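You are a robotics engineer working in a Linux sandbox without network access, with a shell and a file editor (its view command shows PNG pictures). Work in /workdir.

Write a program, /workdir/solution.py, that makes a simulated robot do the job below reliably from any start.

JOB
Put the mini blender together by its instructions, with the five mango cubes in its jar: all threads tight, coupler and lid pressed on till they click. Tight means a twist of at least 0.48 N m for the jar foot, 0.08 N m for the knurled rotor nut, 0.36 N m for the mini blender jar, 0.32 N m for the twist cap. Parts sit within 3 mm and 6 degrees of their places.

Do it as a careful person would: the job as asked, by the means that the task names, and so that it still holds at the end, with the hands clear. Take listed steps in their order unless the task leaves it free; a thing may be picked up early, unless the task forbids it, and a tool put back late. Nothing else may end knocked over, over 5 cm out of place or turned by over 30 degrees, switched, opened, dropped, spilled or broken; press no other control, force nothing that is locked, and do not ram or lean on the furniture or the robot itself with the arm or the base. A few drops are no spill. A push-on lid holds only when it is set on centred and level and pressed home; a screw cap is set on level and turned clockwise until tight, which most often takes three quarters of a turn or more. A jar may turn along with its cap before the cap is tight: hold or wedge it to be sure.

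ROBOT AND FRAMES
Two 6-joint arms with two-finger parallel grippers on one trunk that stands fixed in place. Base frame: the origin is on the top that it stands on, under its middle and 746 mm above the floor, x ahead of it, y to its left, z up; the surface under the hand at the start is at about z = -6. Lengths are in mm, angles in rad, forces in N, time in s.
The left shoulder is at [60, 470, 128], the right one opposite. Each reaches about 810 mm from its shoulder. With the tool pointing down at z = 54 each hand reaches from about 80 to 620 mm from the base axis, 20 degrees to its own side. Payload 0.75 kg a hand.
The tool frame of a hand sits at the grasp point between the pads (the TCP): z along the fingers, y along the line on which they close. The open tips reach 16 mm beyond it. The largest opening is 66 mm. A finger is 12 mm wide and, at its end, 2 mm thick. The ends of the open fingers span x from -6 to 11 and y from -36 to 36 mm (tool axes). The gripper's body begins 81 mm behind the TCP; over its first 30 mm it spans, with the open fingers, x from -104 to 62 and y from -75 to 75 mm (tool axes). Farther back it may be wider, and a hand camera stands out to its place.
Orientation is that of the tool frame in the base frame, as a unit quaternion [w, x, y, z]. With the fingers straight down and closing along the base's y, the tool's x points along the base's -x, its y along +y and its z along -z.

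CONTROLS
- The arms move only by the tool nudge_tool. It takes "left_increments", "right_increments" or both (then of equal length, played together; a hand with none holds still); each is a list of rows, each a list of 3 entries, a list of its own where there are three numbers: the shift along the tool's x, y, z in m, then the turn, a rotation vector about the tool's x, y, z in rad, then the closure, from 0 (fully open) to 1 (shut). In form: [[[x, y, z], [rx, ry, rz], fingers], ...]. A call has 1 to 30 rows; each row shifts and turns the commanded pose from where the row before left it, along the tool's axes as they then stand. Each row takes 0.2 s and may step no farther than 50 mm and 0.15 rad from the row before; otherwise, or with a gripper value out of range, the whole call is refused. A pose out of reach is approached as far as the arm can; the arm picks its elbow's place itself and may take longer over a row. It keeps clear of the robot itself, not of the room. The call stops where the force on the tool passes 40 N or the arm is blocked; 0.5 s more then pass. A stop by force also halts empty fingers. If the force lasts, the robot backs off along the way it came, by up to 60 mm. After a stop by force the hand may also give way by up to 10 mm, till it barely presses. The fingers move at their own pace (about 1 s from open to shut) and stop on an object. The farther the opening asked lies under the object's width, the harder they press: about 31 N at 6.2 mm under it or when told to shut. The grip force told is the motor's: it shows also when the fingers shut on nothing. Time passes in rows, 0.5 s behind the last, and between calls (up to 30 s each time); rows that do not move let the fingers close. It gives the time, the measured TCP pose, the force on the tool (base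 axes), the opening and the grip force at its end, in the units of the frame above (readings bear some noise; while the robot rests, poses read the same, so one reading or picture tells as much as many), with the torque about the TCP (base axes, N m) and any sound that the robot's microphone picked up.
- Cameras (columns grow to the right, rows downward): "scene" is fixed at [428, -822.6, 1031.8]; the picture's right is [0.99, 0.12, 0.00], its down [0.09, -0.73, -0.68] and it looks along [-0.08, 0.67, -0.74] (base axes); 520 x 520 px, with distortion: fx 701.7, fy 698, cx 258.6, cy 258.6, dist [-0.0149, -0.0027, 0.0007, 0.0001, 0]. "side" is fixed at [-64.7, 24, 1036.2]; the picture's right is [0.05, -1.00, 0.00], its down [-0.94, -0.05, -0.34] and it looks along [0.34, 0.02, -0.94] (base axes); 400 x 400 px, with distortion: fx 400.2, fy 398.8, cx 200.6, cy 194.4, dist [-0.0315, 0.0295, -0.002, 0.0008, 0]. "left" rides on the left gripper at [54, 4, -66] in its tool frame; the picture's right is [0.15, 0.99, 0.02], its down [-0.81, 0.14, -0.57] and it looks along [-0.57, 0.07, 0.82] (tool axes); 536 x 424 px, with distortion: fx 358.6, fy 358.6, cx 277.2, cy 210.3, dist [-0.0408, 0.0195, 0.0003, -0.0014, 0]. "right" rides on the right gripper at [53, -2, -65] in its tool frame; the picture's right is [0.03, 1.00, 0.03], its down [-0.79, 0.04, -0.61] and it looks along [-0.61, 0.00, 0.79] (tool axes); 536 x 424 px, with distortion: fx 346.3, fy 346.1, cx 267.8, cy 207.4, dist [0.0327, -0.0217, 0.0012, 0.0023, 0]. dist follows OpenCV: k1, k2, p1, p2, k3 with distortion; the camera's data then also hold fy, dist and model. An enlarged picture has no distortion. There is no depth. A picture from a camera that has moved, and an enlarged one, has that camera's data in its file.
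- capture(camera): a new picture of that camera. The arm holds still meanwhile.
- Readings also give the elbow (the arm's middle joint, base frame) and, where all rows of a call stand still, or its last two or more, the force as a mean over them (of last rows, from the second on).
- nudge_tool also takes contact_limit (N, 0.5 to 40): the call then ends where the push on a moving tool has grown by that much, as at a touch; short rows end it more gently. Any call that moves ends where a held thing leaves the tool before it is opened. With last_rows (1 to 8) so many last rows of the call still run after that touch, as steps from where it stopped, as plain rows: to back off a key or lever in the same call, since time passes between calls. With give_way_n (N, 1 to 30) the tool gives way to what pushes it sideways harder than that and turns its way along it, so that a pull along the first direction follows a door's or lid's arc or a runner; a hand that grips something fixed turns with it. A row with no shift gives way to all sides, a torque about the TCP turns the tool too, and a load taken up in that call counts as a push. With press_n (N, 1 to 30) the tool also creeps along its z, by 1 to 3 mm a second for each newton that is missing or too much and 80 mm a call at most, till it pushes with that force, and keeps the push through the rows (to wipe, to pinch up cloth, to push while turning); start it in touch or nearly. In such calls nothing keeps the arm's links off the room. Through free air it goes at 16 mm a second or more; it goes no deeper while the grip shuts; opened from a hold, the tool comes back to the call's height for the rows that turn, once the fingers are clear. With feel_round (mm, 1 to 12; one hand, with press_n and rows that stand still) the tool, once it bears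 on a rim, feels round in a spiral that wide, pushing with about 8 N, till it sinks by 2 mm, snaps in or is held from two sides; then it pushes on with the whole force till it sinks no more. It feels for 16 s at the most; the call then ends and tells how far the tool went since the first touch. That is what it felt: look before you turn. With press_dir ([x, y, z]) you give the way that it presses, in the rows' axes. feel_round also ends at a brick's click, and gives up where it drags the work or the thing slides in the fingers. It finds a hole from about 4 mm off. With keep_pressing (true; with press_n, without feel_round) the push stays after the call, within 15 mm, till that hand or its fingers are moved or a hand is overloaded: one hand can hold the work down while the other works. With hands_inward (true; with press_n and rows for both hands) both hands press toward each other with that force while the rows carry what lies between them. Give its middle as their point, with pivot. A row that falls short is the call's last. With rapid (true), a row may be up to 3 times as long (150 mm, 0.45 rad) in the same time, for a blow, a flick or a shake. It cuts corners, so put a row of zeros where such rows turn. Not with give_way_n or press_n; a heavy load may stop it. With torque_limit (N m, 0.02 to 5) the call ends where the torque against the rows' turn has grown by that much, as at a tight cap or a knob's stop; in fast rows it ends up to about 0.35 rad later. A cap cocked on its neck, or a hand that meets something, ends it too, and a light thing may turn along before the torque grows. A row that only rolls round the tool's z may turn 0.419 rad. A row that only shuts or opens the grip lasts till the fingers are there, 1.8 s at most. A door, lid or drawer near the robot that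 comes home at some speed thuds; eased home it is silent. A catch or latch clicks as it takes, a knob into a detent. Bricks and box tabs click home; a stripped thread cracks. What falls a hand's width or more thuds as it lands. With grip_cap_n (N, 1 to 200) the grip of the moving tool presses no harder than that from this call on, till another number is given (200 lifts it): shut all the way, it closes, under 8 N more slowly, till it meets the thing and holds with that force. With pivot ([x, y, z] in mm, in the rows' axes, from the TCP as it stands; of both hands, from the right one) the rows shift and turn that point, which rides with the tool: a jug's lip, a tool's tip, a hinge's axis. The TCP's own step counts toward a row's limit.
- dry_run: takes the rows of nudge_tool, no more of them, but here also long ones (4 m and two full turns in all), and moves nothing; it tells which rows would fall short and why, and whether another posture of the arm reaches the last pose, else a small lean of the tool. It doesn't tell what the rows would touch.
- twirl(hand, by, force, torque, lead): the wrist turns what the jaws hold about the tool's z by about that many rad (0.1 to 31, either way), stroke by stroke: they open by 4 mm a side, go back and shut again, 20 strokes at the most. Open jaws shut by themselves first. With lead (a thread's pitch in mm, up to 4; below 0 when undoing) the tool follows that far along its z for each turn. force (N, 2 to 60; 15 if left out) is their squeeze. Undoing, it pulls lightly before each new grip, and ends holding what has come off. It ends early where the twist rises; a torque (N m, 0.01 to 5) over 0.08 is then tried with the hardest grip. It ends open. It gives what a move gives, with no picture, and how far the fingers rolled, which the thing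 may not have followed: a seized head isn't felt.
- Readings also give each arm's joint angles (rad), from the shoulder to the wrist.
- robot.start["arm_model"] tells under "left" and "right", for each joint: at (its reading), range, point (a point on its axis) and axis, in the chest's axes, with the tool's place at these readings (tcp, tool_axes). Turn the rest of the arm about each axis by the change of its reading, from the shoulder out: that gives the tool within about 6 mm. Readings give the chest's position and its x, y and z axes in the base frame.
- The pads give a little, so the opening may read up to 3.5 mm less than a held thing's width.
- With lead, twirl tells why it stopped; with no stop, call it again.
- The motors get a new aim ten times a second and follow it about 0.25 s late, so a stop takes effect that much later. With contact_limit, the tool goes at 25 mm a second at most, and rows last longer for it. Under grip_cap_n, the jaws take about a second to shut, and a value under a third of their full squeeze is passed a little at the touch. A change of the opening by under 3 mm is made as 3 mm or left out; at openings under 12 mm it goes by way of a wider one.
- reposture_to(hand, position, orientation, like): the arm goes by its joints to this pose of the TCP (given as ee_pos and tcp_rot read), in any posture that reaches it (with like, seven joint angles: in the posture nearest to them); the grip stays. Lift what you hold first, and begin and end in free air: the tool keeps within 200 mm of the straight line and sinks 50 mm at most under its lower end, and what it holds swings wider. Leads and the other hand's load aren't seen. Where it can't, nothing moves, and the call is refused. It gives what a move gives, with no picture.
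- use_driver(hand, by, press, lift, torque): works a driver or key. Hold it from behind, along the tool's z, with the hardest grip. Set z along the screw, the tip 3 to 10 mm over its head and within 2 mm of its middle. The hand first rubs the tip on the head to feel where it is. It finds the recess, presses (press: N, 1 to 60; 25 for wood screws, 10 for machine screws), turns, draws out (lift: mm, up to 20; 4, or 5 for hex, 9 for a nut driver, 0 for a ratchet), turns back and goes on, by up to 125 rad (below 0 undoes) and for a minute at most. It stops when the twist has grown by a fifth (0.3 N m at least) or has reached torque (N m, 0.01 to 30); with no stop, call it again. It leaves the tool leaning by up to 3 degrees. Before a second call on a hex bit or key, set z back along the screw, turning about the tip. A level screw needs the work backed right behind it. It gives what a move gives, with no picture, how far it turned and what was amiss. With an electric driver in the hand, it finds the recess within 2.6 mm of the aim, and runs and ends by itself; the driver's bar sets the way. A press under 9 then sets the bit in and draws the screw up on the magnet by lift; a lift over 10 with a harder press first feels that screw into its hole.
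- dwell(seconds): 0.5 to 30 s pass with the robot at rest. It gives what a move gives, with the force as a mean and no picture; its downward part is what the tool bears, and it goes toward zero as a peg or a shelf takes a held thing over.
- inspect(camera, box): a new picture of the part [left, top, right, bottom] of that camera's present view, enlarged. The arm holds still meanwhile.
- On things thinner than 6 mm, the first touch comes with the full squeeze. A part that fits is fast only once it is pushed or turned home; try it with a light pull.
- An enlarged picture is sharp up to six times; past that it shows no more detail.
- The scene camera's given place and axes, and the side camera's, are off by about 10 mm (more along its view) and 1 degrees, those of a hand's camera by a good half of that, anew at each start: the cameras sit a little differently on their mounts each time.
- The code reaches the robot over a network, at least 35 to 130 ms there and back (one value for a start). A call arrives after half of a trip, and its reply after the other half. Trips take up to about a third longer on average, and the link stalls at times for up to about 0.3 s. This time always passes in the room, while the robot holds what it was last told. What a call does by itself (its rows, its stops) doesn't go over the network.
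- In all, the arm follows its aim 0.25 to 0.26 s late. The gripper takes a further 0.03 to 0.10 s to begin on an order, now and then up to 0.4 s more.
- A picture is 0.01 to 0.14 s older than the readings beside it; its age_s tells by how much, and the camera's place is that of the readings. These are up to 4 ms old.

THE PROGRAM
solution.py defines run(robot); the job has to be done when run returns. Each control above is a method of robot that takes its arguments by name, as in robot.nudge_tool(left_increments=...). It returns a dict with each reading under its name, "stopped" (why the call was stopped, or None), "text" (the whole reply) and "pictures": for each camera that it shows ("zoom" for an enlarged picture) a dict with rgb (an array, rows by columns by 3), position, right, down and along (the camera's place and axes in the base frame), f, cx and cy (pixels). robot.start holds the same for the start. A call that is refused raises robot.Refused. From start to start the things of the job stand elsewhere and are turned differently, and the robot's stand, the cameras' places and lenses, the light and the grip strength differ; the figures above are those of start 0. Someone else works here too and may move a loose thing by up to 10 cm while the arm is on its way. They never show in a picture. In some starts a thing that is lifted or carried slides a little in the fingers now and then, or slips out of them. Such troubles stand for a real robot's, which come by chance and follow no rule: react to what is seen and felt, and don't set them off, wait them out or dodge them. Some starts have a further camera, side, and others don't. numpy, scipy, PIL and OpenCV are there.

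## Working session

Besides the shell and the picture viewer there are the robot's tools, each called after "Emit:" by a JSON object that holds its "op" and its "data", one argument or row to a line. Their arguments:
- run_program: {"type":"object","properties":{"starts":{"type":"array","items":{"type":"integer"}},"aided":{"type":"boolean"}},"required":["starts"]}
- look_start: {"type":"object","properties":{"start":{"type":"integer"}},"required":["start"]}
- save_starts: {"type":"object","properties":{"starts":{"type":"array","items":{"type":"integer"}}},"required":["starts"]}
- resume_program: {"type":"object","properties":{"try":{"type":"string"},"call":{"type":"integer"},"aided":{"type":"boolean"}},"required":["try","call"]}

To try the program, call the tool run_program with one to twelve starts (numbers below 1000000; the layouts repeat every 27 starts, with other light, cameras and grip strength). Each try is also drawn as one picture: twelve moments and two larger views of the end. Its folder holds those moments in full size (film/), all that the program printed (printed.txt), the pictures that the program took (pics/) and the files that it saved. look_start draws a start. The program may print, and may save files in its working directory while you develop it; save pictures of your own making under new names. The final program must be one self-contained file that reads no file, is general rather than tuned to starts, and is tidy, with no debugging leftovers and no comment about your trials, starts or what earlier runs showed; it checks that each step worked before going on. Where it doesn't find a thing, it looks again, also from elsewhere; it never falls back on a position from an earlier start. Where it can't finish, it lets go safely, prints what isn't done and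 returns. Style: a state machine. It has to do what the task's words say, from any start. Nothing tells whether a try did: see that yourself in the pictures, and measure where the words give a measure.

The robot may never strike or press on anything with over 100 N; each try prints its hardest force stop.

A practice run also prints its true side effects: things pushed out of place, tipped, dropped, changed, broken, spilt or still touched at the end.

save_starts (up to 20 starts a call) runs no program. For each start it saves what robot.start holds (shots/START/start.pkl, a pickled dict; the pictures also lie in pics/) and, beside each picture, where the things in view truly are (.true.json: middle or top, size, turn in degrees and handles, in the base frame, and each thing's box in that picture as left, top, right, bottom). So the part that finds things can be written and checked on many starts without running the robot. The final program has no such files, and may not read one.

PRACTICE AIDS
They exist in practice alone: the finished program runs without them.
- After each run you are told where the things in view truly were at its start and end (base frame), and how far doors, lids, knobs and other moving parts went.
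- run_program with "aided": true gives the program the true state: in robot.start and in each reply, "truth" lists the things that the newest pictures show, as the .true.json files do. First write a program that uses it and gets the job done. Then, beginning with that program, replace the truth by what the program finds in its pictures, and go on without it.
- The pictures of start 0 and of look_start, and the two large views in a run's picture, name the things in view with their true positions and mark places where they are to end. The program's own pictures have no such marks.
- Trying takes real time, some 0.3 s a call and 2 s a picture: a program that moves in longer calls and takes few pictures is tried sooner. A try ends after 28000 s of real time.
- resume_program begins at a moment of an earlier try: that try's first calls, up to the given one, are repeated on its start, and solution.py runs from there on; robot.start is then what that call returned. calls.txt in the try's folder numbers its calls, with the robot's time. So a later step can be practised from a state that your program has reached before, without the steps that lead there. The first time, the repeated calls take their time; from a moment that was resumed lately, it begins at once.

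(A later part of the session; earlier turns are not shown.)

```bash
cd /workdir && cat src/p20_shapes.py src/p30_arm.py
```

```text
# ---------------------------------------------------------------- the hand

OPENING = 66.0
TIP = np.array([3.8, 0.0, 16.0])            # between the fingertips, in the tool frame


def tool_axes(yaw, lean=0.0):
    """Fingers down and closing level, the camera looking toward yaw, the tips swung that way by lean."""
    return rot(yaw * UP) @ rot(-lean * Y_AXIS) @ np.diag([-1.0, 1.0, -1.0])


def tool_at(tip, axes):
    return pose(axes, tip - axes @ TIP)


def backed(tool, way=40.0):
    return tool @ shift(z=-way)


def cuboid(low, high):
    return np.stack(np.meshgrid(*zip(low, high)), -1).reshape(-1, 3).astype(float)


def drum(radius, bottom, top, sides=48):
    return np.array([radius * heading(2 * np.pi * k / sides) + z * UP for k in range(sides) for z in (bottom, top)])


def finger_corners(opening, side):
    """One finger in the tool frame: four corners for each section, from its tip to its root."""
    sections = [(16, -1.1, 8.65, -0.25, 1.3), (-24, -16.2, 16.75, 4.1, 18.7), (-55, -27, 26, 6, 29),
                (-80, -16, 22, 6, 28)]
    return np.array([(x, side * (y + opening / 2), z) for z, x0, x1, y0, y1 in sections
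                     for x, y in ((x0, y0), (x1, y0), (x1, y1), (x0, y1))])


def fingers_outline(opening):
    """The fingers' outline as the hand's own camera sees it."""
    lines = []
    for side in (1, -1):
        chain = finger_corners(opening, side)[[6, 2, 1, 0, 4]][::side]
        lines += [(start, end, LIGHTER) for start, end in zip(chain, chain[1:])]
    return Shape(lines=lines)


@lru_cache(maxsize=None)
def fingers(opening):
    return [Block(finger_corners(opening, side), 1.0) for side in (1, -1)]


def spread_in_bore(radius, depth, lean, farthest=40.0):
    """How far ahead of a bore's axis the fingertips have most room at a depth, and the opening that fills it."""
    corners = finger_corners(0, 1)
    outer = (np.linspace(corners[[2, 3]], corners[[6, 7]], 41), np.linspace(corners[[6, 7]], corners[[10, 11]], 32))
    points = (np.vstack(outer).reshape(-1, 3) - TIP) @ tool_axes(0, lean).T
    points = points[points[:, 2] < depth]
    ahead = np.linspace(-farthest, farthest, 161)
    room = (np.sqrt(np.maximum(radius ** 2 - (points[:, 0] + ahead[:, None]) ** 2, 0)) - points[:, 1]).min(1)
    return ahead[room.argmax()], 2 * room.max()


HAND_BODY = [Block(cuboid((-20, -76, -106), (36, 76, -80))),        # the fingers' rail
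             Block(cuboid((-108, -23, -134), (-28, 23, -92))),      # the housing on its back
             Block(cuboid((30, -12, -92), (64, 12, -68))),          # the camera
             Block(cuboid((-32, -32, -235), (28, 32, -106)))]       # the wrist


# ---------------------------------------------------------------- the parts at their mean size

class Grip(NamedTuple):
    """A way to take a part, with the fingers closing along its y or spreading in a bore."""

    width: float                            # of what lies between the fingers, or of the bore
    tip: float                              # the fingertips' height on the part
    top: float                              # the upper edge of the gripped faces
    yaws: tuple = tuple(range(0, 360, 5))   # the turns of the hand about the part that will do, in degrees
    aside: float = 0.0                      # how far from the part's axis it is taken
    spare: float = 14.0                     # the room left for the fingers to come in
    force: float = 200.0
    inside: bool = False
    least_lean: float = -1.0

    def hold(self, lean, scale):
        """The tool's pose on the part, and the opening that it is held with."""
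        tip = self.tip * scale + 4.9 * abs(np.sin(lean))
        depth = self.top * scale - tip
        ahead, opening = depth / 2 * np.tan(lean), self.width * scale
        if self.inside:
            ahead, opening = spread_in_bore(opening / 2, depth, lean)
        return tool_at(np.array([ahead, self.aside * scale, tip]), tool_axes(0, lean)), opening

    def loosened(self, opening):
        return float(np.clip(opening + (-self.spare if self.inside else self.spare), 0, OPENING))

    def holds(self, opening, expected):
        if self.inside:
            return expected - 9 < opening < min(expected + 9, OPENING - 0.7)
        return max(expected - 4.5, 2.5) < opening < expected + 3


class Part:
    """A kind of part. Heights are those of its bottom.

    seat:    above the base's bottom, once it is home
    rests:   above that, when it is set in but not yet fastened
    entry:   above that, when it has missed its opening
    levels:  above the table, about where it may lie
    twist:   the torque (N m) that makes it tight, with some to spare
    turn:    about how far (rad) it has to be turned
    push:    the force (N) that holds the blender down meanwhile
    carries: whether the next parts are lined up by it
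    sure:    the share of its edges that nothing else bears out
    landmark: the edges by which it is first picked out
    """

    def __init__(self, name, shape, outline, grips=(), seat=0.0, rests=0.0, entry=0.0, levels=(6,),
                 fastening="lay", twist=0.0, turn=0.0, push=0.0, carries=False, sure=0.65, landmark=None):
        self.name, self.shape, self.grips, self.levels = name, shape, grips, levels
        self.body, self.height = Block(outline), outline[:, 2].max()
        self.swept = Block(np.vstack([apply(spin(k * np.pi / 6), outline) for k in range(12)]))
        self.girth, self.sure, self.landmark = outline[:, 1].max(), sure, landmark or shape
        self.seat, self.rests, self.entry = seat, rests, entry
        self.fastening, self.twist, self.turn, self.push, self.carries = fastening, twist, turn, push, carries


def section(*corners):
    return [start + end for start, end in zip(corners, corners[1:])]


def strip(start, end, half_width, heights, turn=0.0, sides=(0, 1, 2, 3)):
    """The sides of a rectangle that runs outward along x, turned about z."""
    corners = apply(spin(turn), [(start, -half_width, heights[0]), (end, -half_width, heights[1]),
                                 (end, half_width, heights[1]), (start, half_width, heights[0])])
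    return [(corners[i], corners[(i + 1) % 4], ANY) for i in sides]


def rounded(low, high, radius):
    """The corners of a cuboid with rounded edges."""
    out = unit(np.array(list(product((-1, -0.5, -0.01, 0.01, 0.5, 1), repeat=3))))
    return np.where(out > 0, np.subtract(high, radius), np.add(low, radius)) + radius * out


BASE = Part(
    "base",
    Shape(walls=section((0, 84.6), (35.9, 84.6), (37.9, 96.2), (43.8, 96.2), (45.1, 84.6), (52, 83), (58, 72),
                        (61.7, 55), (67.3, 18), (67.3, 8)),
          rings=[(43.8, 96.2, ANY), (37.9, 96.2, ANY), (45.1, 84.6, LIGHTER), (35.9, 84.6, -LIGHTER),
                 (3.65, 92.1, REDDER), (67.3, 8, ANY)]),
    np.vstack([drum(78, 0, 55, 12), drum(48, 0, 97, 12)]), carries=True)
COUPLER = Part(
    "coupler",
    Shape(walls=section((0, 11.9), (12.5, 11.9), (12.5, 0)),
          rings=[(12.5, 11.9, ANY), (12.5, 0, ANY)],
          lines=[line for k in range(6) for line in strip(5.35, 11.95, 1.37, (15.25, 15.25), k * np.pi / 3)],
          period=np.pi / 3),
    drum(13, 0, 15.3, 12), [Grip(25, 4.5, 11.9)], seat=85.3, rests=1.2, entry=6.8, fastening="press", sure=0.76)
FOOT = Part(
    "jar foot",
    Shape(walls=section((0, 50), (2.9, 49), (2.9, 25), (7.4, 25), (7.4, 22.2), (37, 22.2), (37, 33), (38.8, 37.5),
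                        (41.1, 37.5), (40.5, 17), (35.6, 11), (35.6, 0)),
          rings=[(41.1, 37.5, ANY), (38.8, 37.5, ANY), (29, 22.2, -LIGHTER), (7.4, 25, ANY), (40.5, 17, ANY),
                 (35.6, 0, LIGHTER)],
          flanks=[(2.9, 27, 2.9, 48, ANY)]),
    np.vstack([drum(42, 0, 37.5, 12), [(0, 0, 50)]]), [Grip(76, 24.5, 37.5, inside=True, least_lean=0.4)],
    seat=85.3, rests=1.4, entry=10.9, fastening="screw", twist=0.62, turn=1.9, push=18, carries=True)
ROTOR = Part(
    "rotor",
    Shape(walls=section((3.3, 15.4), (8.7, 15.4), (8.7, 0)),
          rings=[(8.7, 15.4, ANY), (3.3, 15.4, LIGHTER)],
          lines=[line for turn in (0, np.pi) for line in strip(8.7, 24.3, 3.55, (8.6, 13.8), turn, (0, 1, 2))
                 + strip(8.7, 25.8, 3.55, (2.2, 2.2), turn + np.pi / 2, (0, 1, 2))],
          period=np.pi),
    drum(26, 0, 15.4, 12), [Grip(17.4, 5.5, 15.4, (0, 20, 160, 180, 200, 340))], seat=112.4, entry=23.5, sure=0.72)
NUT = Part(
    "rotor nut",
    Shape(walls=section((0, 15.9), (5.2, 15.9), (8.9, 13.3), (9.1, 0)),
          rings=[(8.85, 13.3, ANY), (5.15, 15.9, ANY), (9, 0, -WARMER)],
          flanks=[(9, 0, 8.85, 13.3, -WARMER)]),
    drum(9.5, 0, 15.9, 12), [Grip(18.2, 4, 13.3, force=27)], seat=128, rests=6.3, entry=8.3,
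    fastening="screw", twist=0.13, turn=43, push=8, sure=0.7)
RING = Part(
    "sealing ring",
    Shape(walls=section((30.1, 0), (30.1, 4), (36.2, 4), (36.2, 0)),
          rings=[(36.2, 4, ANY), (36.2, 0, -WARMER), (30.1, 4, ANY), (30.1, 0, WARMER)]),
    drum(37, 0, 4, 12), [Grip(6.1, -1, 4, (75, 90, 105, 255, 270, 285), aside=33.2, spare=9)],
    seat=109.1, rests=17, entry=17, levels=(28, 4))
JAR_RIM = [(44.25, 130, -LIGHTER), (41.35, 130, LIGHTER)]
JAR = Part(
    "jar",
    Shape(rings=JAR_RIM + [(35.6, 0, ANY), (32.5, 0, ANY)],
          flanks=[(42.2, 40, 44.25, 128, ANY)],
          rods=[((47, 0, 113), (62, 0, 113), 6, LIGHTER), ((76.4, 0, 98), (76.4, 0, 72), 6, LIGHTER),
                ((62, 0, 55.3), (47, 0, 55.3), 6, LIGHTER)],
          period=2 * np.pi, enough=0.35),
    np.vstack([drum(45, 0, 130, 12), cuboid((70, -6, 50), (83, 6, 119))]),
    [Grip(82.4, tip, 130, spare=16, inside=True) for tip in (103, 112)],
    seat=113.1, rests=3.3, entry=9.7, fastening="screw", twist=0.5, turn=5.4, push=12, carries=True, sure=0.5,
    landmark=Shape(rings=JAR_RIM))
CUBE = Part(
    "mango cube",
    Shape(lumps=[(rounded((-9.6, -9.6, 0), (9.6, 9.6, 20.2), 3), -(REDDER + WARMER) / 1.4)],
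          period=np.pi / 2, enough=0.5, vague=0.4),
    cuboid((-10.4, -10.4, 0), (10.4, 10.4, 20.7)), [Grip(20.5, 7, 20.7, (0, 90, 180, 270), force=4)],
    seat=JAR.seat + JAR.height, fastening="fill", sure=0.62)
LID = Part(
    "lid",
    Shape(walls=section((21.9, 5), (21.9, 30.8), (26.5, 30.8), (26.8, 14.4), (47.13, 14.4), (47.13, 9.9), (40, 9.9),
                        (40, 0)),
          rings=[(47.13, 14.4, ANY), (47.13, 9.9, LIGHTER), (26.5, 30.8, ANY), (21.9, 30.8, ANY), (26.8, 14.4, ANY)]),
    np.vstack([drum(48, 0, 14.4, 12), drum(27, 0, 30.8, 12)]), [Grip(53, 17.5, 30.8)],
    seat=233.6, rests=1.5, entry=9.5, fastening="press", carries=True)
CAP = Part(
    "twist cap",
    Shape(lumps=[(drum(25, 10.3, 13.5), -LIGHTER), (drum(19.9, 0, 10.3), -LIGHTER),
                 (rounded((-20, -3.8, 13.5), (20, 3.8, 26.8), 1.2), -LIGHTER)],
          period=np.pi, enough=0.4),
    np.vstack([drum(25.5, 0, 13.5, 12), cuboid((-20, -4, 13), (20, 4, 26.8))]),
    [Grip(7.6, 15.5, 26.8, (0, 180)), Grip(39.5, 15.5, 26.8, (90, 270), spare=12)],
    seat=254.8, rests=3, entry=9.6, fastening="screw", twist=0.44, turn=1.9, push=10, sure=0.52)

STEPS = [COUPLER, FOOT, ROTOR, NUT, RING, JAR] + [CUBE] * 5 + [LID, CAP]


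# ---------------------------------------------------------------- the arms

FLANGE = np.array([[0, 0, 1], [0, 1, 0], [-1, 0, 0]], float)        # tool axes on the last link
STIFFNESS = np.array([70, 235, 235, 70, 70, 9.5])                   # N m per rad
LOWEST = np.array([-2.3, -1.8, 0.3, -1.5, 0.2, -2.98])              # the joint angles that are used
HIGHEST = np.array([2.3, -0.1, 2.75, 1.5, 2.18, 2.98])
STILL = [0.0, 0.0, 0.0]


class Trouble(Exception):
    """A step did not go as it should."""


class Link:
    """The robot and its newest readings."""

    def __init__(self, robot):
        self.robot = robot
        self.readings = {key: value for key, value in robot.start.items() if key != "pictures"}
        self.heard = ""

    def call(self, control, **arguments):
        try:
            reply = getattr(self.robot, control)(**arguments)
        except self.robot.Refused as refusal:
            raise Trouble(f"{control} was refused: {refusal}") from None
        self.readings.update({key: value for key, value in reply.items() if key != "pictures"})
        self.heard += " ".join(str(value) for key, value in reply.items() if "sound" in key or "heard" in key)
        return reply


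class Arm:
    """One arm. Its joint angles are those that the motors report; poses are where the tool truly is."""

    def __init__(self, link, name):
        self.link, self.name = link, name
        model = link.readings["arm_model"][name]
        shoulder, elbow, wrist = np.array(model["point"])[[1, 3, 5]]
        self.shoulder = shoulder + link.readings["chest position"]
        self.lengths = np.linalg.norm([elbow - shoulder, wrist - elbow, model["tcp"] - wrist], axis=1)
        self.errors = np.zeros(9)           # of the six joints' zeros and of the shoulder's place
        self.aim = self.joints              # where the joints would come to rest in free air
        self.departure = self.joints        # where they stood before the last move
        self.side = np.zeros(6)             # the way each joint was last driven
        self.lead = np.zeros(6)             # how far the command lies beyond the aim, to push
        self.jaws = OPENING                 # the opening asked for
        self.load = np.zeros((0, 3))        # points on the skin of what it carries

    def reading(self, what):
        return np.array(self.link.readings[f"{self.name}_{what}"], float)

    @property
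    def read_pose(self):
        rotation = Rotation.from_quat(np.roll(self.reading("tcp_rot"), -1)).as_matrix()
        return pose(rotation, self.reading("ee_pos"))

    @property
    def joints(self):
        return self.backward(self.read_pose)

    @property
    def frame(self):
        return self.true_pose(self.joints)

    @property
    def opening(self):
        return float(self.reading("opening"))

    @property
    def skin(self):
        blocks = HAND_BODY + fingers(round(self.opening)) + fingers(round(self.jaws))
        return np.vstack([block.skin for block in blocks] + [self.load])

    def bodies(self):
        frame = self.frame
        return [(block, frame) for block in fingers(self.opening) + HAND_BODY]

    def links(self, joints):
        """The frame behind each joint."""
        frames, frame = [], shift(*self.shoulder)
        turns = rot(np.array([UP, Y_AXIS, Y_AXIS, X_AXIS, Y_AXIS, X_AXIS]) * joints[:, None])
        for turn, length in zip(turns, (0, 0, self.lengths[0], self.lengths[1], 0, self.lengths[2])):
            frame = frame @ pose(turn, (length, 0, 0))
            frames.append(frame)
        return frames

    def forward(self, joints):
        return self.links(joints)[-1] @ pose(FLANGE)

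    def backward(self, frame, least_elbow=0.0):
        """Joint angles for a pose, elbow up, or for the nearest pose with the elbow bent enough."""
        upper, fore, hand = self.lengths
        wrist = frame[:3, 3] - hand * frame[:3, 2] - self.shoulder
        elbow = np.arccos(np.clip((wrist @ wrist - upper ** 2 - fore ** 2) / (2 * upper * fore), -1, 1))
        elbow = max(elbow, least_elbow)
        pitch = -np.arctan2(wrist[2], np.hypot(*wrist[:2]))
        pitch -= np.arctan2(fore * np.sin(elbow), upper + fore * np.cos(elbow))
        rest = (rot(bearing(wrist) * UP) @ rot((pitch + elbow) * Y_AXIS)).T @ frame[:3, :3] @ FLANGE.T
        return np.array([bearing(wrist), pitch, elbow, np.arctan2(rest[1, 0], -rest[2, 0]),
                         np.arccos(np.clip(rest[0, 0], -1, 1)), np.arctan2(rest[0, 1], rest[0, 2])])

    def jacobian(self, joints, point):
        frames = self.links(joints)
        axes = np.array([frame[:3, k] for frame, k in zip(frames, (2, 1, 1, 0, 1, 0))])
        return np.vstack([np.cross(axes, point - np.array(frames)[:, :3, 3]).T, axes.T])

    def true_pose(self, joints, errors=None):
        errors = self.errors if errors is None else errors
        return shift(*errors[6:]) @ self.forward(joints + errors[:6])

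    def joints_for(self, frame):
        return np.clip(self.backward(shift(*-self.errors[6:]) @ frame, LOWEST[2]) - self.errors[:6], LOWEST, HIGHEST)

    def leeway(self, frame):
        """How far (rad) a pose keeps the joints from their ends and from awkward postures."""
        joints = self.joints_for(frame)
        elbow_out = np.cos(joints[1]) * np.sin(joints[0]) * np.sign(self.shoulder[1])
        return min(np.minimum(joints - LOWEST, HIGHEST - joints).min() - 0.07, 0.18 - elbow_out)

    @staticmethod
    def slack(joints):
        """How far each joint sags, and how far its friction holds it back."""
        load = 0.306 * np.cos(joints[1]) + 0.2 * np.cos(joints[1] + joints[2])
        return (np.array([0, 0.002 + 0.038 * load, 0.009, 0, 0, 0]),
                np.array([0.002, 0.001 + 0.03 * abs(load), 0.0065, 0.0028, 0.0028, 0.0028]))

    @property
    def command(self):
        sag, play = self.slack(self.aim)
        return self.forward(self.aim - sag + self.side * play + self.lead)

    def anchor(self):
        """After a move through free air, take the joints to be where the command puts them."""
        joints, play = self.joints, self.slack(self.aim)[1]
        side = self.side + (self.aim - joints) / play
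        went = np.sign(np.round((joints - self.departure) / 0.002))
        self.side = np.where(went, went * np.clip(side * went, 0.4, 1.1), np.clip(side, -2, 2))
        self.aim = joints

    def send(self, path, rest=1, eager=1000.0, press=0.0, at=STILL, **options):
        """Drive to these joint angles one after the other, pressing down (N) at a point.

        Returns why the arm stopped, if it did."""
        rows, closure, self.departure = [], float(1 - self.jaws / OPENING), self.joints
        for joints in path:
            way = joints - self.aim
            more = -press / 1000 * self.jacobian(joints + self.errors[:6], at)[2] / STIFFNESS - self.lead
            rates = [self.jacobian(via, self.forward(via)[:3, 3]) @ (way + more)
                     for via in np.linspace(self.aim, joints, 3)]
            count = int((np.linalg.norm(np.reshape(rates, (-1, 2, 3)), axis=2) / [26, 0.1]).max()) + 1
            for _ in range(count):
                before, self.aim, self.lead = self.command, self.aim + way / count, self.lead + more / count
                self.side = np.clip(self.side + np.clip(eager * way, -1.3, 1.3),
                                    np.minimum(self.side, -1), np.maximum(self.side, 1))
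                step = twist_of(inverse(before) @ self.command)
                rows.append([(step[:3] / 1000).tolist(), step[3:].tolist(), closure])
        rows += [[STILL, STILL, closure]] * rest
        for first in range(0, len(rows), 30):
            reply = self.link.call("nudge_tool", **{f"{self.name}_increments": rows[first:first + 30]}, **options)
            if reply["stopped"]:
                self.aim, self.lead, self.side = self.joints, np.zeros(6), np.divide(*self.slack(self.joints))
                return reply["stopped"]
        return None

    def route(self, goals, step=26.0):
        """Joint angles along a way through some poses: straight where it is short, else round the shoulder."""
        path = [self.aim]
        for goal in goals:
            start, end = path[-1], self.joints_for(goal)
            begin, finish = self.true_pose(start)[:3, 3], self.true_pose(end)[:3, 3]
            count = int(max(np.linalg.norm(finish - begin) / step, np.abs(end - start).max() / 0.09)) + 1
            straight = [2] if apart(begin, finish) > 80 else [0, 1, 2]
            for share in np.arange(1, count + 1) / count:
                via = self.true_pose(start + share * (end - start))
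                via[straight, 3] = (begin + share * (finish - begin))[straight]
                path.append(self.joints_for(via))
        return path[1:]

    def go(self, path, **options):
        """Drive along a way on which nothing should be met."""
        stopped = self.send(path, **options)
        if stopped:
            raise Trouble(stopped)

    def move(self, goal, step=26.0):
        self.go(self.route([goal], step))

    def miss(self, goal):
        """The shift of the fingertips and the turn that would take the tool to a pose."""
        frame = self.frame
        return np.r_[apply(goal, TIP) - apply(frame, TIP), rotvec(goal[:3, :3] @ frame[:3, :3].T)]

    def settle(self, goal, across=0.6, height=1.5, turn=0.015, tries=10):
        """In free air, correct the tool's pose till it is within these bounds, reversing few joints."""
        bounds = np.array([across, across, height, turn, turn, turn])
        for _ in range(tries):
            self.anchor()
            miss = self.miss(goal) / bounds
            if max(np.hypot(*miss[:2]), abs(miss[2]), np.linalg.norm(miss[3:])) < 1:
                break
            rates = self.jacobian(self.aim, apply(goal, TIP)) / bounds[:, None]
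            way = np.linalg.solve(rates, miss)
            moving = np.ones(6, bool)
            for joint in np.argsort(np.abs(way)):
                fewer = moving & (np.arange(6) != joint)
                trial = np.linalg.lstsq(rates * fewer, miss, rcond=None)[0]
                if way[joint] * self.side[joint] < 0 and np.linalg.norm(rates @ trial - miss) < 0.6:
                    moving, way = fewer, trial
            self.go([self.aim + 0.4 * way, self.aim + 0.8 * way], rest=0)

    def relax(self):
        """Take the push off whatever the hand bears on, without moving."""
        self.send(np.linspace(self.aim, self.joints, 4)[1:], eager=0)

    def grip(self, opening, force=200):
        self.jaws = opening
        self.send([], rest=5, grip_cap_n=force)
```

```bash
cd /workdir && cat src/p40_survey.py src/p50_room.py src/p60_finder.py
```

```text
# ---------------------------------------------------------------- the hand cameras and self-calibration

class Camera:
    """The camera that rides on an arm."""

    def __init__(self, arm, other_arm):
        self.arm, self.other_arm = arm, other_arm
        self.lens = View(arm.link.robot.start["pictures"][arm.name])
        self.given = inverse(arm.read_pose) @ self.lens.frame       # its pose in the tool frame, as told
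        self.mount = self.given
        self.errors = np.zeros(6)
        self.joints = arm.joints                                    # at its last picture

    def place(self, joints, errors=None, arm_errors=None):
        return self.arm.true_pose(joints, arm_errors) @ motion(self.errors if errors is None else errors) @ self.mount

    def covers(self, points):
        """The share of some points that lie within its picture."""
        self.lens.frame = self.place(self.arm.joints)
        return self.lens.sees(points).mean()

    def look(self, points=None):
        """A new view: the whole picture, or the part around some points, enlarged."""
        if points is None:
            picture = self.arm.link.call("capture", camera=self.arm.name)["pictures"][self.arm.name]
        else:
            picture = self.arm.link.call("inspect", camera=self.arm.name, box=self.box(points))["pictures"]["zoom"]
        view = View(picture)
        self.joints = self.arm.backward(view.frame @ inverse(self.given))
        view.frame = self.place(self.joints)
        view.blockers = self.arm.bodies()[:2] + self.other_arm.bodies()
        return view

    def box(self, points):
        self.lens.frame = self.place(self.arm.joints)
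        size = self.lens.size
        pixels = np.clip(self.lens.pixels(points), 0, size)
        half = size / 2 * np.clip((np.ptp(pixels, axis=0) / size).max(), 1 / 6, 1)
        middle = np.clip((pixels.min(0) + pixels.max(0)) / 2, half, size - half)
        return [int(round(edge)) for edge in np.r_[middle - half, middle + half]]

    def look_for(self, shape, guess, radius, tilt=0.01, any_turn=False, behind=()):
        """Where a shape is near a guess. If it is not seen there, the estimate has no support and tells nothing."""
        points = apply(guess, shape.points)
        if self.covers(points) > 0.25:
            if any_turn:
                points = apply(guess, drum(shape.radius, 0, shape.points[:, 2].max()))
            view = self.look(np.vstack([points + margin for margin in ball(0, radius + 3)]))
            view.blockers += behind
            found = match(view, shape, guess, radius, tilt, any_turn)
            #D seen(self, view, shape, guess, found, radius, tilt, any_turn)
            if found.support > shape.enough:
                return found
        return Estimate(guess, [1e3] * 6)

    def find_mount(self):
        """Place the camera by the outline of the open fingers; returns the covariance left, or None."""
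        view = self.look()
        view.frame, view.blockers = self.given, []
        outline, spread = fingers_outline(self.arm.opening), np.array([5, 5, 8, 0.007, 0.007, 0.007])
        depths = [shift(*depth * view.frame[:3, 2]) for depth in np.arange(-27, 28, 3)]
        starts = search(view, outline, depths, grid(18, 1) @ view.frame[:3, :3].T, 1, 0.03, 6)
        fits = [fit(view, outline, start, spread, anchor=np.eye(4), faint=0.01) for _, start in starts]
        frame, information, support, _ = max(fits, key=lambda found: found[2])
        #D log('mount', self.arm.name, round(support, 2), frame[:3, 3]); draw(view, [(outline, frame)], 'mount')
        if support < 0.88:
            return None
        self.mount = inverse(frame) @ self.given
        return np.linalg.inv(information / 4 + np.diag(spread ** -2.0)) + np.diag([0.3, 0.1, 0.3, 0, 0, 0]) ** 2


class Survey:
    """Least squares over sightings of upright parts, for the errors of the arms and cameras,
    the size of the parts and the places where they stand."""

    def __init__(self, arms):
        self.sightings, self.slots = [], {}
        self.values, self.expected, self.prior = np.zeros(0), np.zeros(0), np.zeros((0, 0))
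        self.unknown("scale", [1.0], np.diag([0.025]) ** 2)
        for arm in arms:
            self.unknown(arm, np.zeros(9), np.diag([0.014, 0.008, 0.01, 0.05, 0.05, 0.05, 3, 3, 2]) ** 2)

    def unknown(self, key, value, covariance):
        self.slots[key] = len(self.values) + np.arange(len(value))
        self.values, self.expected = np.r_[self.values, value], np.r_[self.expected, value]
        self.prior = block_diag(self.prior, np.linalg.inv(covariance))

    def __getitem__(self, key):
        return self.values[self.slots[key]]

    @property
    def scale(self):
        return self["scale"][0]

    @staticmethod
    def misfit(sighting, values):
        """How far a sighted part is from standing upright at its landmark."""
        seen = sighting["seen"]
        camera = sighting["camera"].place(sighting["joints"], values[4:10], values[10:])
        frame = camera @ pose(seen[:3, :3], seen[:3, 3] * values[0])
        return np.r_[frame[:3, 3] - values[1:4], -frame[1, 2], frame[0, 2]]

    def linearise(self, sighting):
        values = self.values[sighting["slots"]]
        here = self.misfit(sighting, values)
        sighting["rates"] = np.array([self.misfit(sighting, values + 1e-5 * axis) - here
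                                      for axis in np.eye(len(values))]).T / 1e-5

    def add(self, landmark, camera, found):
        """Take in what a camera has just seen; False if it does not agree with the sightings so far."""
        if landmark not in self.slots:
            self.unknown(landmark, found.place, np.eye(3) * 100 ** 2)
        seen, noise = inverse(camera.place(camera.joints)) @ found.frame, found.doubt[:5, :5]
        slots = np.concatenate([self.slots[key] for key in ("scale", landmark, camera, camera.arm)])
        sighting = dict(camera=camera, joints=camera.joints, slots=slots, weight=np.linalg.inv(noise),
                        seen=pose(seen[:3, :3], seen[:3, 3] / self.scale))
        self.linearise(sighting)
        doubt = np.linalg.inv(self.normal_equations()[0])[np.ix_(slots, slots)]
        misfit = self.misfit(sighting, self.values[slots])
        if misfit @ np.linalg.solve(sighting["rates"] @ doubt @ sighting["rates"].T + noise, misfit) > 40:
            return False
        self.sightings.append(sighting)
        self.solve()
        self.linearise(sighting)
        return True

    def normal_equations(self):
        matrix, pull = self.prior.copy(), self.prior @ (self.expected - self.values)
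        for sighting in self.sightings:
            slots, rates = sighting["slots"], sighting["rates"]
            misfit = self.misfit(sighting, self.values[slots])
            weight = sighting["weight"] / np.sqrt(1 + misfit @ sighting["weight"] @ misfit / 10)
            matrix[np.ix_(slots, slots)] += rates.T @ weight @ rates
            pull[slots] -= rates.T @ weight @ misfit
        return matrix, pull

    def solve(self):
        for _ in range(4):
            self.values = self.values + np.linalg.solve(*self.normal_equations())
        for key in self.slots:
            if isinstance(key, (Arm, Camera)):
                key.errors = self[key]


# ---------------------------------------------------------------- the room and the ways through it

TRUNK = Block(drum(70, 0, 1100, 12) - 20 * X_AXIS)
TURRET = Block(drum(65, 0, 200, 12))
SIDES = [Block(cuboid((-500, side * 585, 0), (1000, side * 900, 900))) for side in (1, -1)]
TRAYS = Block(cuboid((-500, -900, -100), (1000, 900, 14)))
UNSEEN = Block(cuboid((-500, -900, -100), (1000, 900, 135)))
LEAFLET = Block([(x, y, z) for x, z in ((180, 90), (310, 270), (600, 270), (600, 90)) for y in (-330, 200)])
WORKSPACE = Block(np.vstack([drum(60, 0, 1, 12), drum(140, 70, 360, 12)]))      # of a hand that works on a seat


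class Obstacles:
    """Convex bodies at their poses."""

    def __init__(self, bodies):
        faces = [block.faces @ inverse(frame) for block, frame in bodies]
        self.faces = np.vstack(faces)
        self.firsts = np.cumsum([0] + [len(some) for some in faces[:-1]])

    def gap(self, frame, points):
        """About how far some points, given in a frame, keep from all of them."""
        faces = self.faces @ frame
        return np.maximum.reduceat(faces[:, :3] @ points.T + faces[:, 3:], self.firsts).min()


class Thing:
    """A part and the pose in which it was last seen."""

    def __init__(self, part, frame, score=1.0):
        self.part, self.frame = part, frame
        self.score = score                  # above 0 where it surely is that part

    @property
    def place(self):
        return self.frame[:3, 3]


class Room:
    """The arms, the things around them, and moves that keep clear of these."""

    def __init__(self, link):
        self.arms = [Arm(link, name) for name in HANDS]
        self.other = dict(zip(self.arms, self.arms[::-1]))
        self.cameras = {arm: Camera(arm, self.other[arm]) for arm in self.arms}
        self.survey = Survey(self.arms)
        self.fixtures = [(block, np.eye(4)) for block in SIDES + [TRUNK]]
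        self.fixtures += [(TURRET, shift(*arm.shoulder[:2])) for arm in self.arms]
        self.floor = UNSEEN, np.eye(4)
        self.table = 0.0
        self.base = None
        self.built = []                     # the parts that are together, from the base up
        self.loose = []

    @property
    def scale(self):
        return self.survey.scale

    def nearer_arm(self, point):
        return min(self.arms, key=lambda arm: apart(arm.shoulder, point))

    def seat(self, part):
        return raised(self.base.frame, part.seat * self.scale)

    def stack_shape(self, seated):
        """The round edges of what is built, from its topmost carrier up, about the seat of a part."""
        def lifted(parts, kind):
            return [(r0, z0 + part.seat - seated.seat, r1, z1 + part.seat - seated.seat, *rest)
                    for part in parts for r0, z0, r1, z1, *rest in getattr(part.shape, kind)]

        shown = self.built[max(k for k, part in enumerate(self.built) if part.carries):]
        rings = [(r, z + part.seat - seated.seat, look) for part in shown for r, z, look in part.shape.rings]
        return Shape(lifted(self.built, "walls"), rings, lifted(shown, "flanks"), enough=shown[0].shape.enough,
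                     scale=self.scale)

    def bodies(self, but=None):
        """What stands on the table, but for one thing; the base stands for all that is built."""
        stack = [(part.swept, self.seat(part)) for part in self.built if but is not self.base]
        return self.fixtures + stack + [(thing.part.body, thing.frame) for thing in self.loose if thing is not but]

    def obstacles(self, arm, more=()):
        return Obstacles([*self.bodies(), self.floor, *self.other[arm].bodies(), *more])

    def travel(self, arm, goal):
        """Take the tool to a pose by the lowest way that keeps clear of everything."""
        obstacles, skin, start = self.obstacles(arm), arm.skin, arm.true_pose(arm.aim)
        ways = []
        for level in range(0, 440, 40):
            path = arm.route([raised(end, level - end[2, 3]) for end in (start, goal) if level > end[2, 3]] + [goal])
            tools = np.array([arm.true_pose(joints) for joints in [arm.aim] + path])
            gaps = np.array([obstacles.gap(tool, skin) for tool in tools])
            wanted = [gaps[end] - 4 + 0.3 * np.linalg.norm((tools - tools[end])[:, :3, 3], axis=1) for end in (0, -1)]
            ways.append(((gaps - np.minimum(np.minimum(*wanted), 30)).min(), path))
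            if ways[-1][0] > 0:
                break
        to_spare, path = max(ways, key=lambda way: way[0])
        #D log('travel', arm.name, apply(goal, TIP), 'level', level, 'spare', round(to_spare), len(path))
        if to_spare < -18:
            raise Trouble("there is no clear way")
        arm.go(path)
        arm.anchor()

    def park(self, arm, roll=0.0):
        side = np.sign(arm.shoulder[1])
        self.travel(arm, tool_at(arm.shoulder + [250, -70 * side, 170], tool_axes(roll - 0.3 * side)))

    def face(self, arm, point, distance, lean=0.0, roll=0.0, avoid=()):
        """Bring an arm's camera to look at a point, from as near to the stance asked as it can."""
        camera, obstacles, skin = self.cameras[arm], self.obstacles(arm, avoid), arm.skin
        changes = product(np.arange(-1, 1.01, 0.1), np.arange(-1.2, 1.21, 0.4), np.arange(-1.2, 1.21, 0.3),
                          (0, 0.15, -0.15, 0.3, 0.6))
        for leaning, rolling, around, farther in sorted(changes, key=lambda c: np.abs(c) @ [1, 0.4, 0.6, 1.3]):
            azimuth = bearing(point - arm.shoulder) + around
            axes = rot(-(lean + leaning) * heading(azimuth + np.pi / 2)) @ tool_axes(azimuth + roll + rolling)
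            sight = apply(camera.mount, distance * (1 + farther) * unit(np.array([0, -0.2, 1])))
            tool = pose(axes, point - axes @ sight)
            if arm.leeway(tool) > 0 and obstacles.gap(tool, skin) > 25:
                #D log('face', arm.name, point, distance, np.array([lean, roll]), np.array([leaning, rolling, around, farther]))
                self.travel(arm, tool)
                return camera
        raise Trouble("there is no place to look from")


# ---------------------------------------------------------------- finding the parts

SWEEP = [((x, side * y), side * roll)       # spots of the table, and the hand's roll to look at them with
         for x, y, roll in ((330, 270, 0), (400, 190, 2.6), (210, 300, 0), (190, 170, 0), (60, 270, 0),
                            (430, 340, -2.6), (300, 410, 1.3), (520, 200, -2.6), (300, 120, 1.3))
         for side in (-1, 1)]


def red_patch(view):
    """The middle of the largest red patch in a picture, if there is one."""
    colours = cv2.GaussianBlur(view.colours, (0, 0), 2)
    red = (np.log(colours[..., 0] / colours[..., 1]) > 0.5).astype(np.uint8)
    _, _, stats, middles = cv2.connectedComponentsWithStats(red)
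    areas = stats[1:, cv2.CC_STAT_AREA]
    return middles[1 + areas.argmax()] if areas.max(initial=0) > 1500 else None


class Finder:
    """Keeps the room's knowledge of where things stand up to date."""

    def __init__(self, room):
        self.room = room

    def find_mounts(self):
        room = self.room
        for arm, camera in room.cameras.items():
            for roll in (0, 1, -1, 2, -2):
                room.park(arm, roll)
                doubt = camera.find_mount()
                if doubt is not None:
                    room.survey.unknown(camera, np.zeros(6), doubt)
                    break
            else:
                raise Trouble(f"the {arm.name} camera does not make out its fingers")

    def find_base(self, arm):
        """Look for the base by its colour, and then for the top of what is built."""
        room = self.room
        middle = room.base.place if room.base else np.array([350.0, 0, 0])
        for aside in ((0, 0, 0), (-70, 0, 0), (0, 120, 0), (0, -120, 0)):
            camera = room.face(arm, middle + aside + 90 * UP, 380, 0.1)
            view = camera.look()
            pixel = red_patch(view)
            if pixel is None:
                continue
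            guess = shift(*view.on_level(pixel, room.table + 35)[:2], room.table)
            room.built = room.built or [BASE]
            found = camera.look_for(room.stack_shape(BASE), guess, 60, 0.1)
            if found.support:
                top = apply(found.frame, room.stack_shape(BASE).points.mean(0) * UP)
                room.base = Thing(BASE, shift(*top[:2], found.place[2]))
                return
        raise Trouble("the base is not to be seen")

    def sight(self, arm, thing, stance, radius=14, tilt=0.02):
        """Look at a thing from a stance: a distance, a lean and a roll."""
        camera = self.room.face(arm, thing.place + 0.8 * thing.part.height * UP, *stance)
        shape = thing.part.shape.sized(self.room.scale)
        found = camera.look_for(shape, thing.frame, radius, tilt, any_turn=True)
        return camera.look_for(shape, found.frame, 6, tilt) if found.support and radius > 20 else found

    def calibrate_on(self, arm, thing, stance, radius):
        """Add a sighting of an upright, round thing to the survey; False if it is not where it was."""
        room = self.room
        found = self.sight(arm, thing, stance, radius, 0.2)
        if found.support < 0.62 or not room.survey.add(thing, room.cameras[arm], found):
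            #D log('survey: no', arm.name, thing.part.name, found.support)
            return False
        thing.frame = shift(*room.survey[thing])
        #D log('survey', arm.name, thing.part.name, round(found.support, 2), off(thing.part, thing.frame), round(room.scale, 4), np.degrees(arm.errors[:6]), arm.errors[6:])
        return True

    def survey_base(self, arm):
        """Calibrate an arm by looking at the base from several stances."""
        count = 0
        for stance in 2 * [(230, 0.4, 0), (200, 0.45, 2.5), (180, 0.35, 1), (190, 0.55, -1.3), (180, 0.35, -2.5)]:
            if self.calibrate_on(arm, self.room.base, stance, 45 if count < 3 else 18):
                count += 1
            else:
                self.find_base(arm)
            if count == 5:
                return
        raise Trouble(f"the {arm.name} arm could not be calibrated")

    def locate(self, thing):
        """Measure a loose thing from two sides. If it is not there, it is struck from the list."""
        arm = self.room.nearer_arm(thing.place)
        known, count = Estimate(thing.frame, [30, 30, 8, 0.002, 0.002, 1]), 0
        for roll in (-1, 1, 0):
            found = self.sight(arm, thing, (150 + 2 * thing.part.girth, 0.05, roll))
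            known, count = known.refined(found), count + bool(found.support)
            thing.frame = upright(known.frame)
            if count == 2:
                #D log('located', thing.part.name, off(thing.part, thing.frame))
                return True
        self.room.loose.remove(thing)
        return False

    def lacks(self, part, needed):
        return sum(thing.part is part and thing.score > 0 for thing in self.room.loose) < needed.count(part)

    def rivals(self, part, place):
        """The known things that leave a part no room at a place."""
        return [thing for thing in self.room.loose + [self.room.base]
                if apart(place, thing.place) < 0.65 * (part.girth + thing.part.girth)]

    def hints(self, view, centre, part, count):
        """Poses at which a picture of the table may show a part, with the support for them."""
        shape, shifts = part.landmark.sized(self.room.scale), grid(300, 3)
        guesses = [shift(*centre + level * UP) @ spin(turn) for level in part.levels
                   for turn in np.unique(np.arange(5) * shape.period / 5)]
        for _, start in search(view, shape, guesses, shifts[view.sees(centre + shifts)], 3, count=count):
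            frame, _, support, trace = fit(view, shape, start, [4, 4, 4, 0.01, 0.01, 0.3 if shape.period else 1e-4], 5)
            if trace.share > 0.75 and support > 0.66 * part.sure:
                yield support / part.sure, part, frame

    def scan(self, spot, roll, needed):
        """Look for the parts that are still lacking around one spot of the table."""
        room, centre = self.room, np.r_[spot, self.room.table]
        camera = room.face(room.nearer_arm(centre), centre + 30 * UP, 330, 0.15 * abs(roll), roll)
        view = camera.look()
        hints = [hint for part in dict.fromkeys(needed) if self.lacks(part, needed)
                 for hint in self.hints(view, centre, part, 7 if part in (CUBE, NUT) else 3)]
        #D scanned(view, centre, hints)
        for _, part, frame in sorted(hints, key=lambda hint: -hint[0]):
            if not self.lacks(part, needed) or any(rival.score > 0 for rival in self.rivals(part, frame[:3, 3])):
                continue
            found = camera.look_for(part.shape.sized(room.scale), frame, 8, any_turn=True)
            frame = upright(Estimate(frame, [9, 9, 4, 0.002, 0.002, 1]).refined(found).frame)
            thing, rivals = Thing(part, frame, found.support - part.sure), self.rivals(part, frame[:3, 3])
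            #D log('hint', part.name, round(_ * part.sure, 2), round(found.support, 2), off(part, frame))
            if thing.score > max([-0.1] + [rival.score for rival in rivals]):
                room.loose = [other for other in room.loose if other not in rivals] + [thing]

    def take_stock(self, needed, first=()):
        """Search the table, beginning at some spots, till these parts are found for sure."""
        for spot, roll in [*product(first, (0, 1.5, -2.6)), *SWEEP]:
            if any(self.lacks(part, needed) for part in needed):
                self.scan(spot, roll, needed)
```

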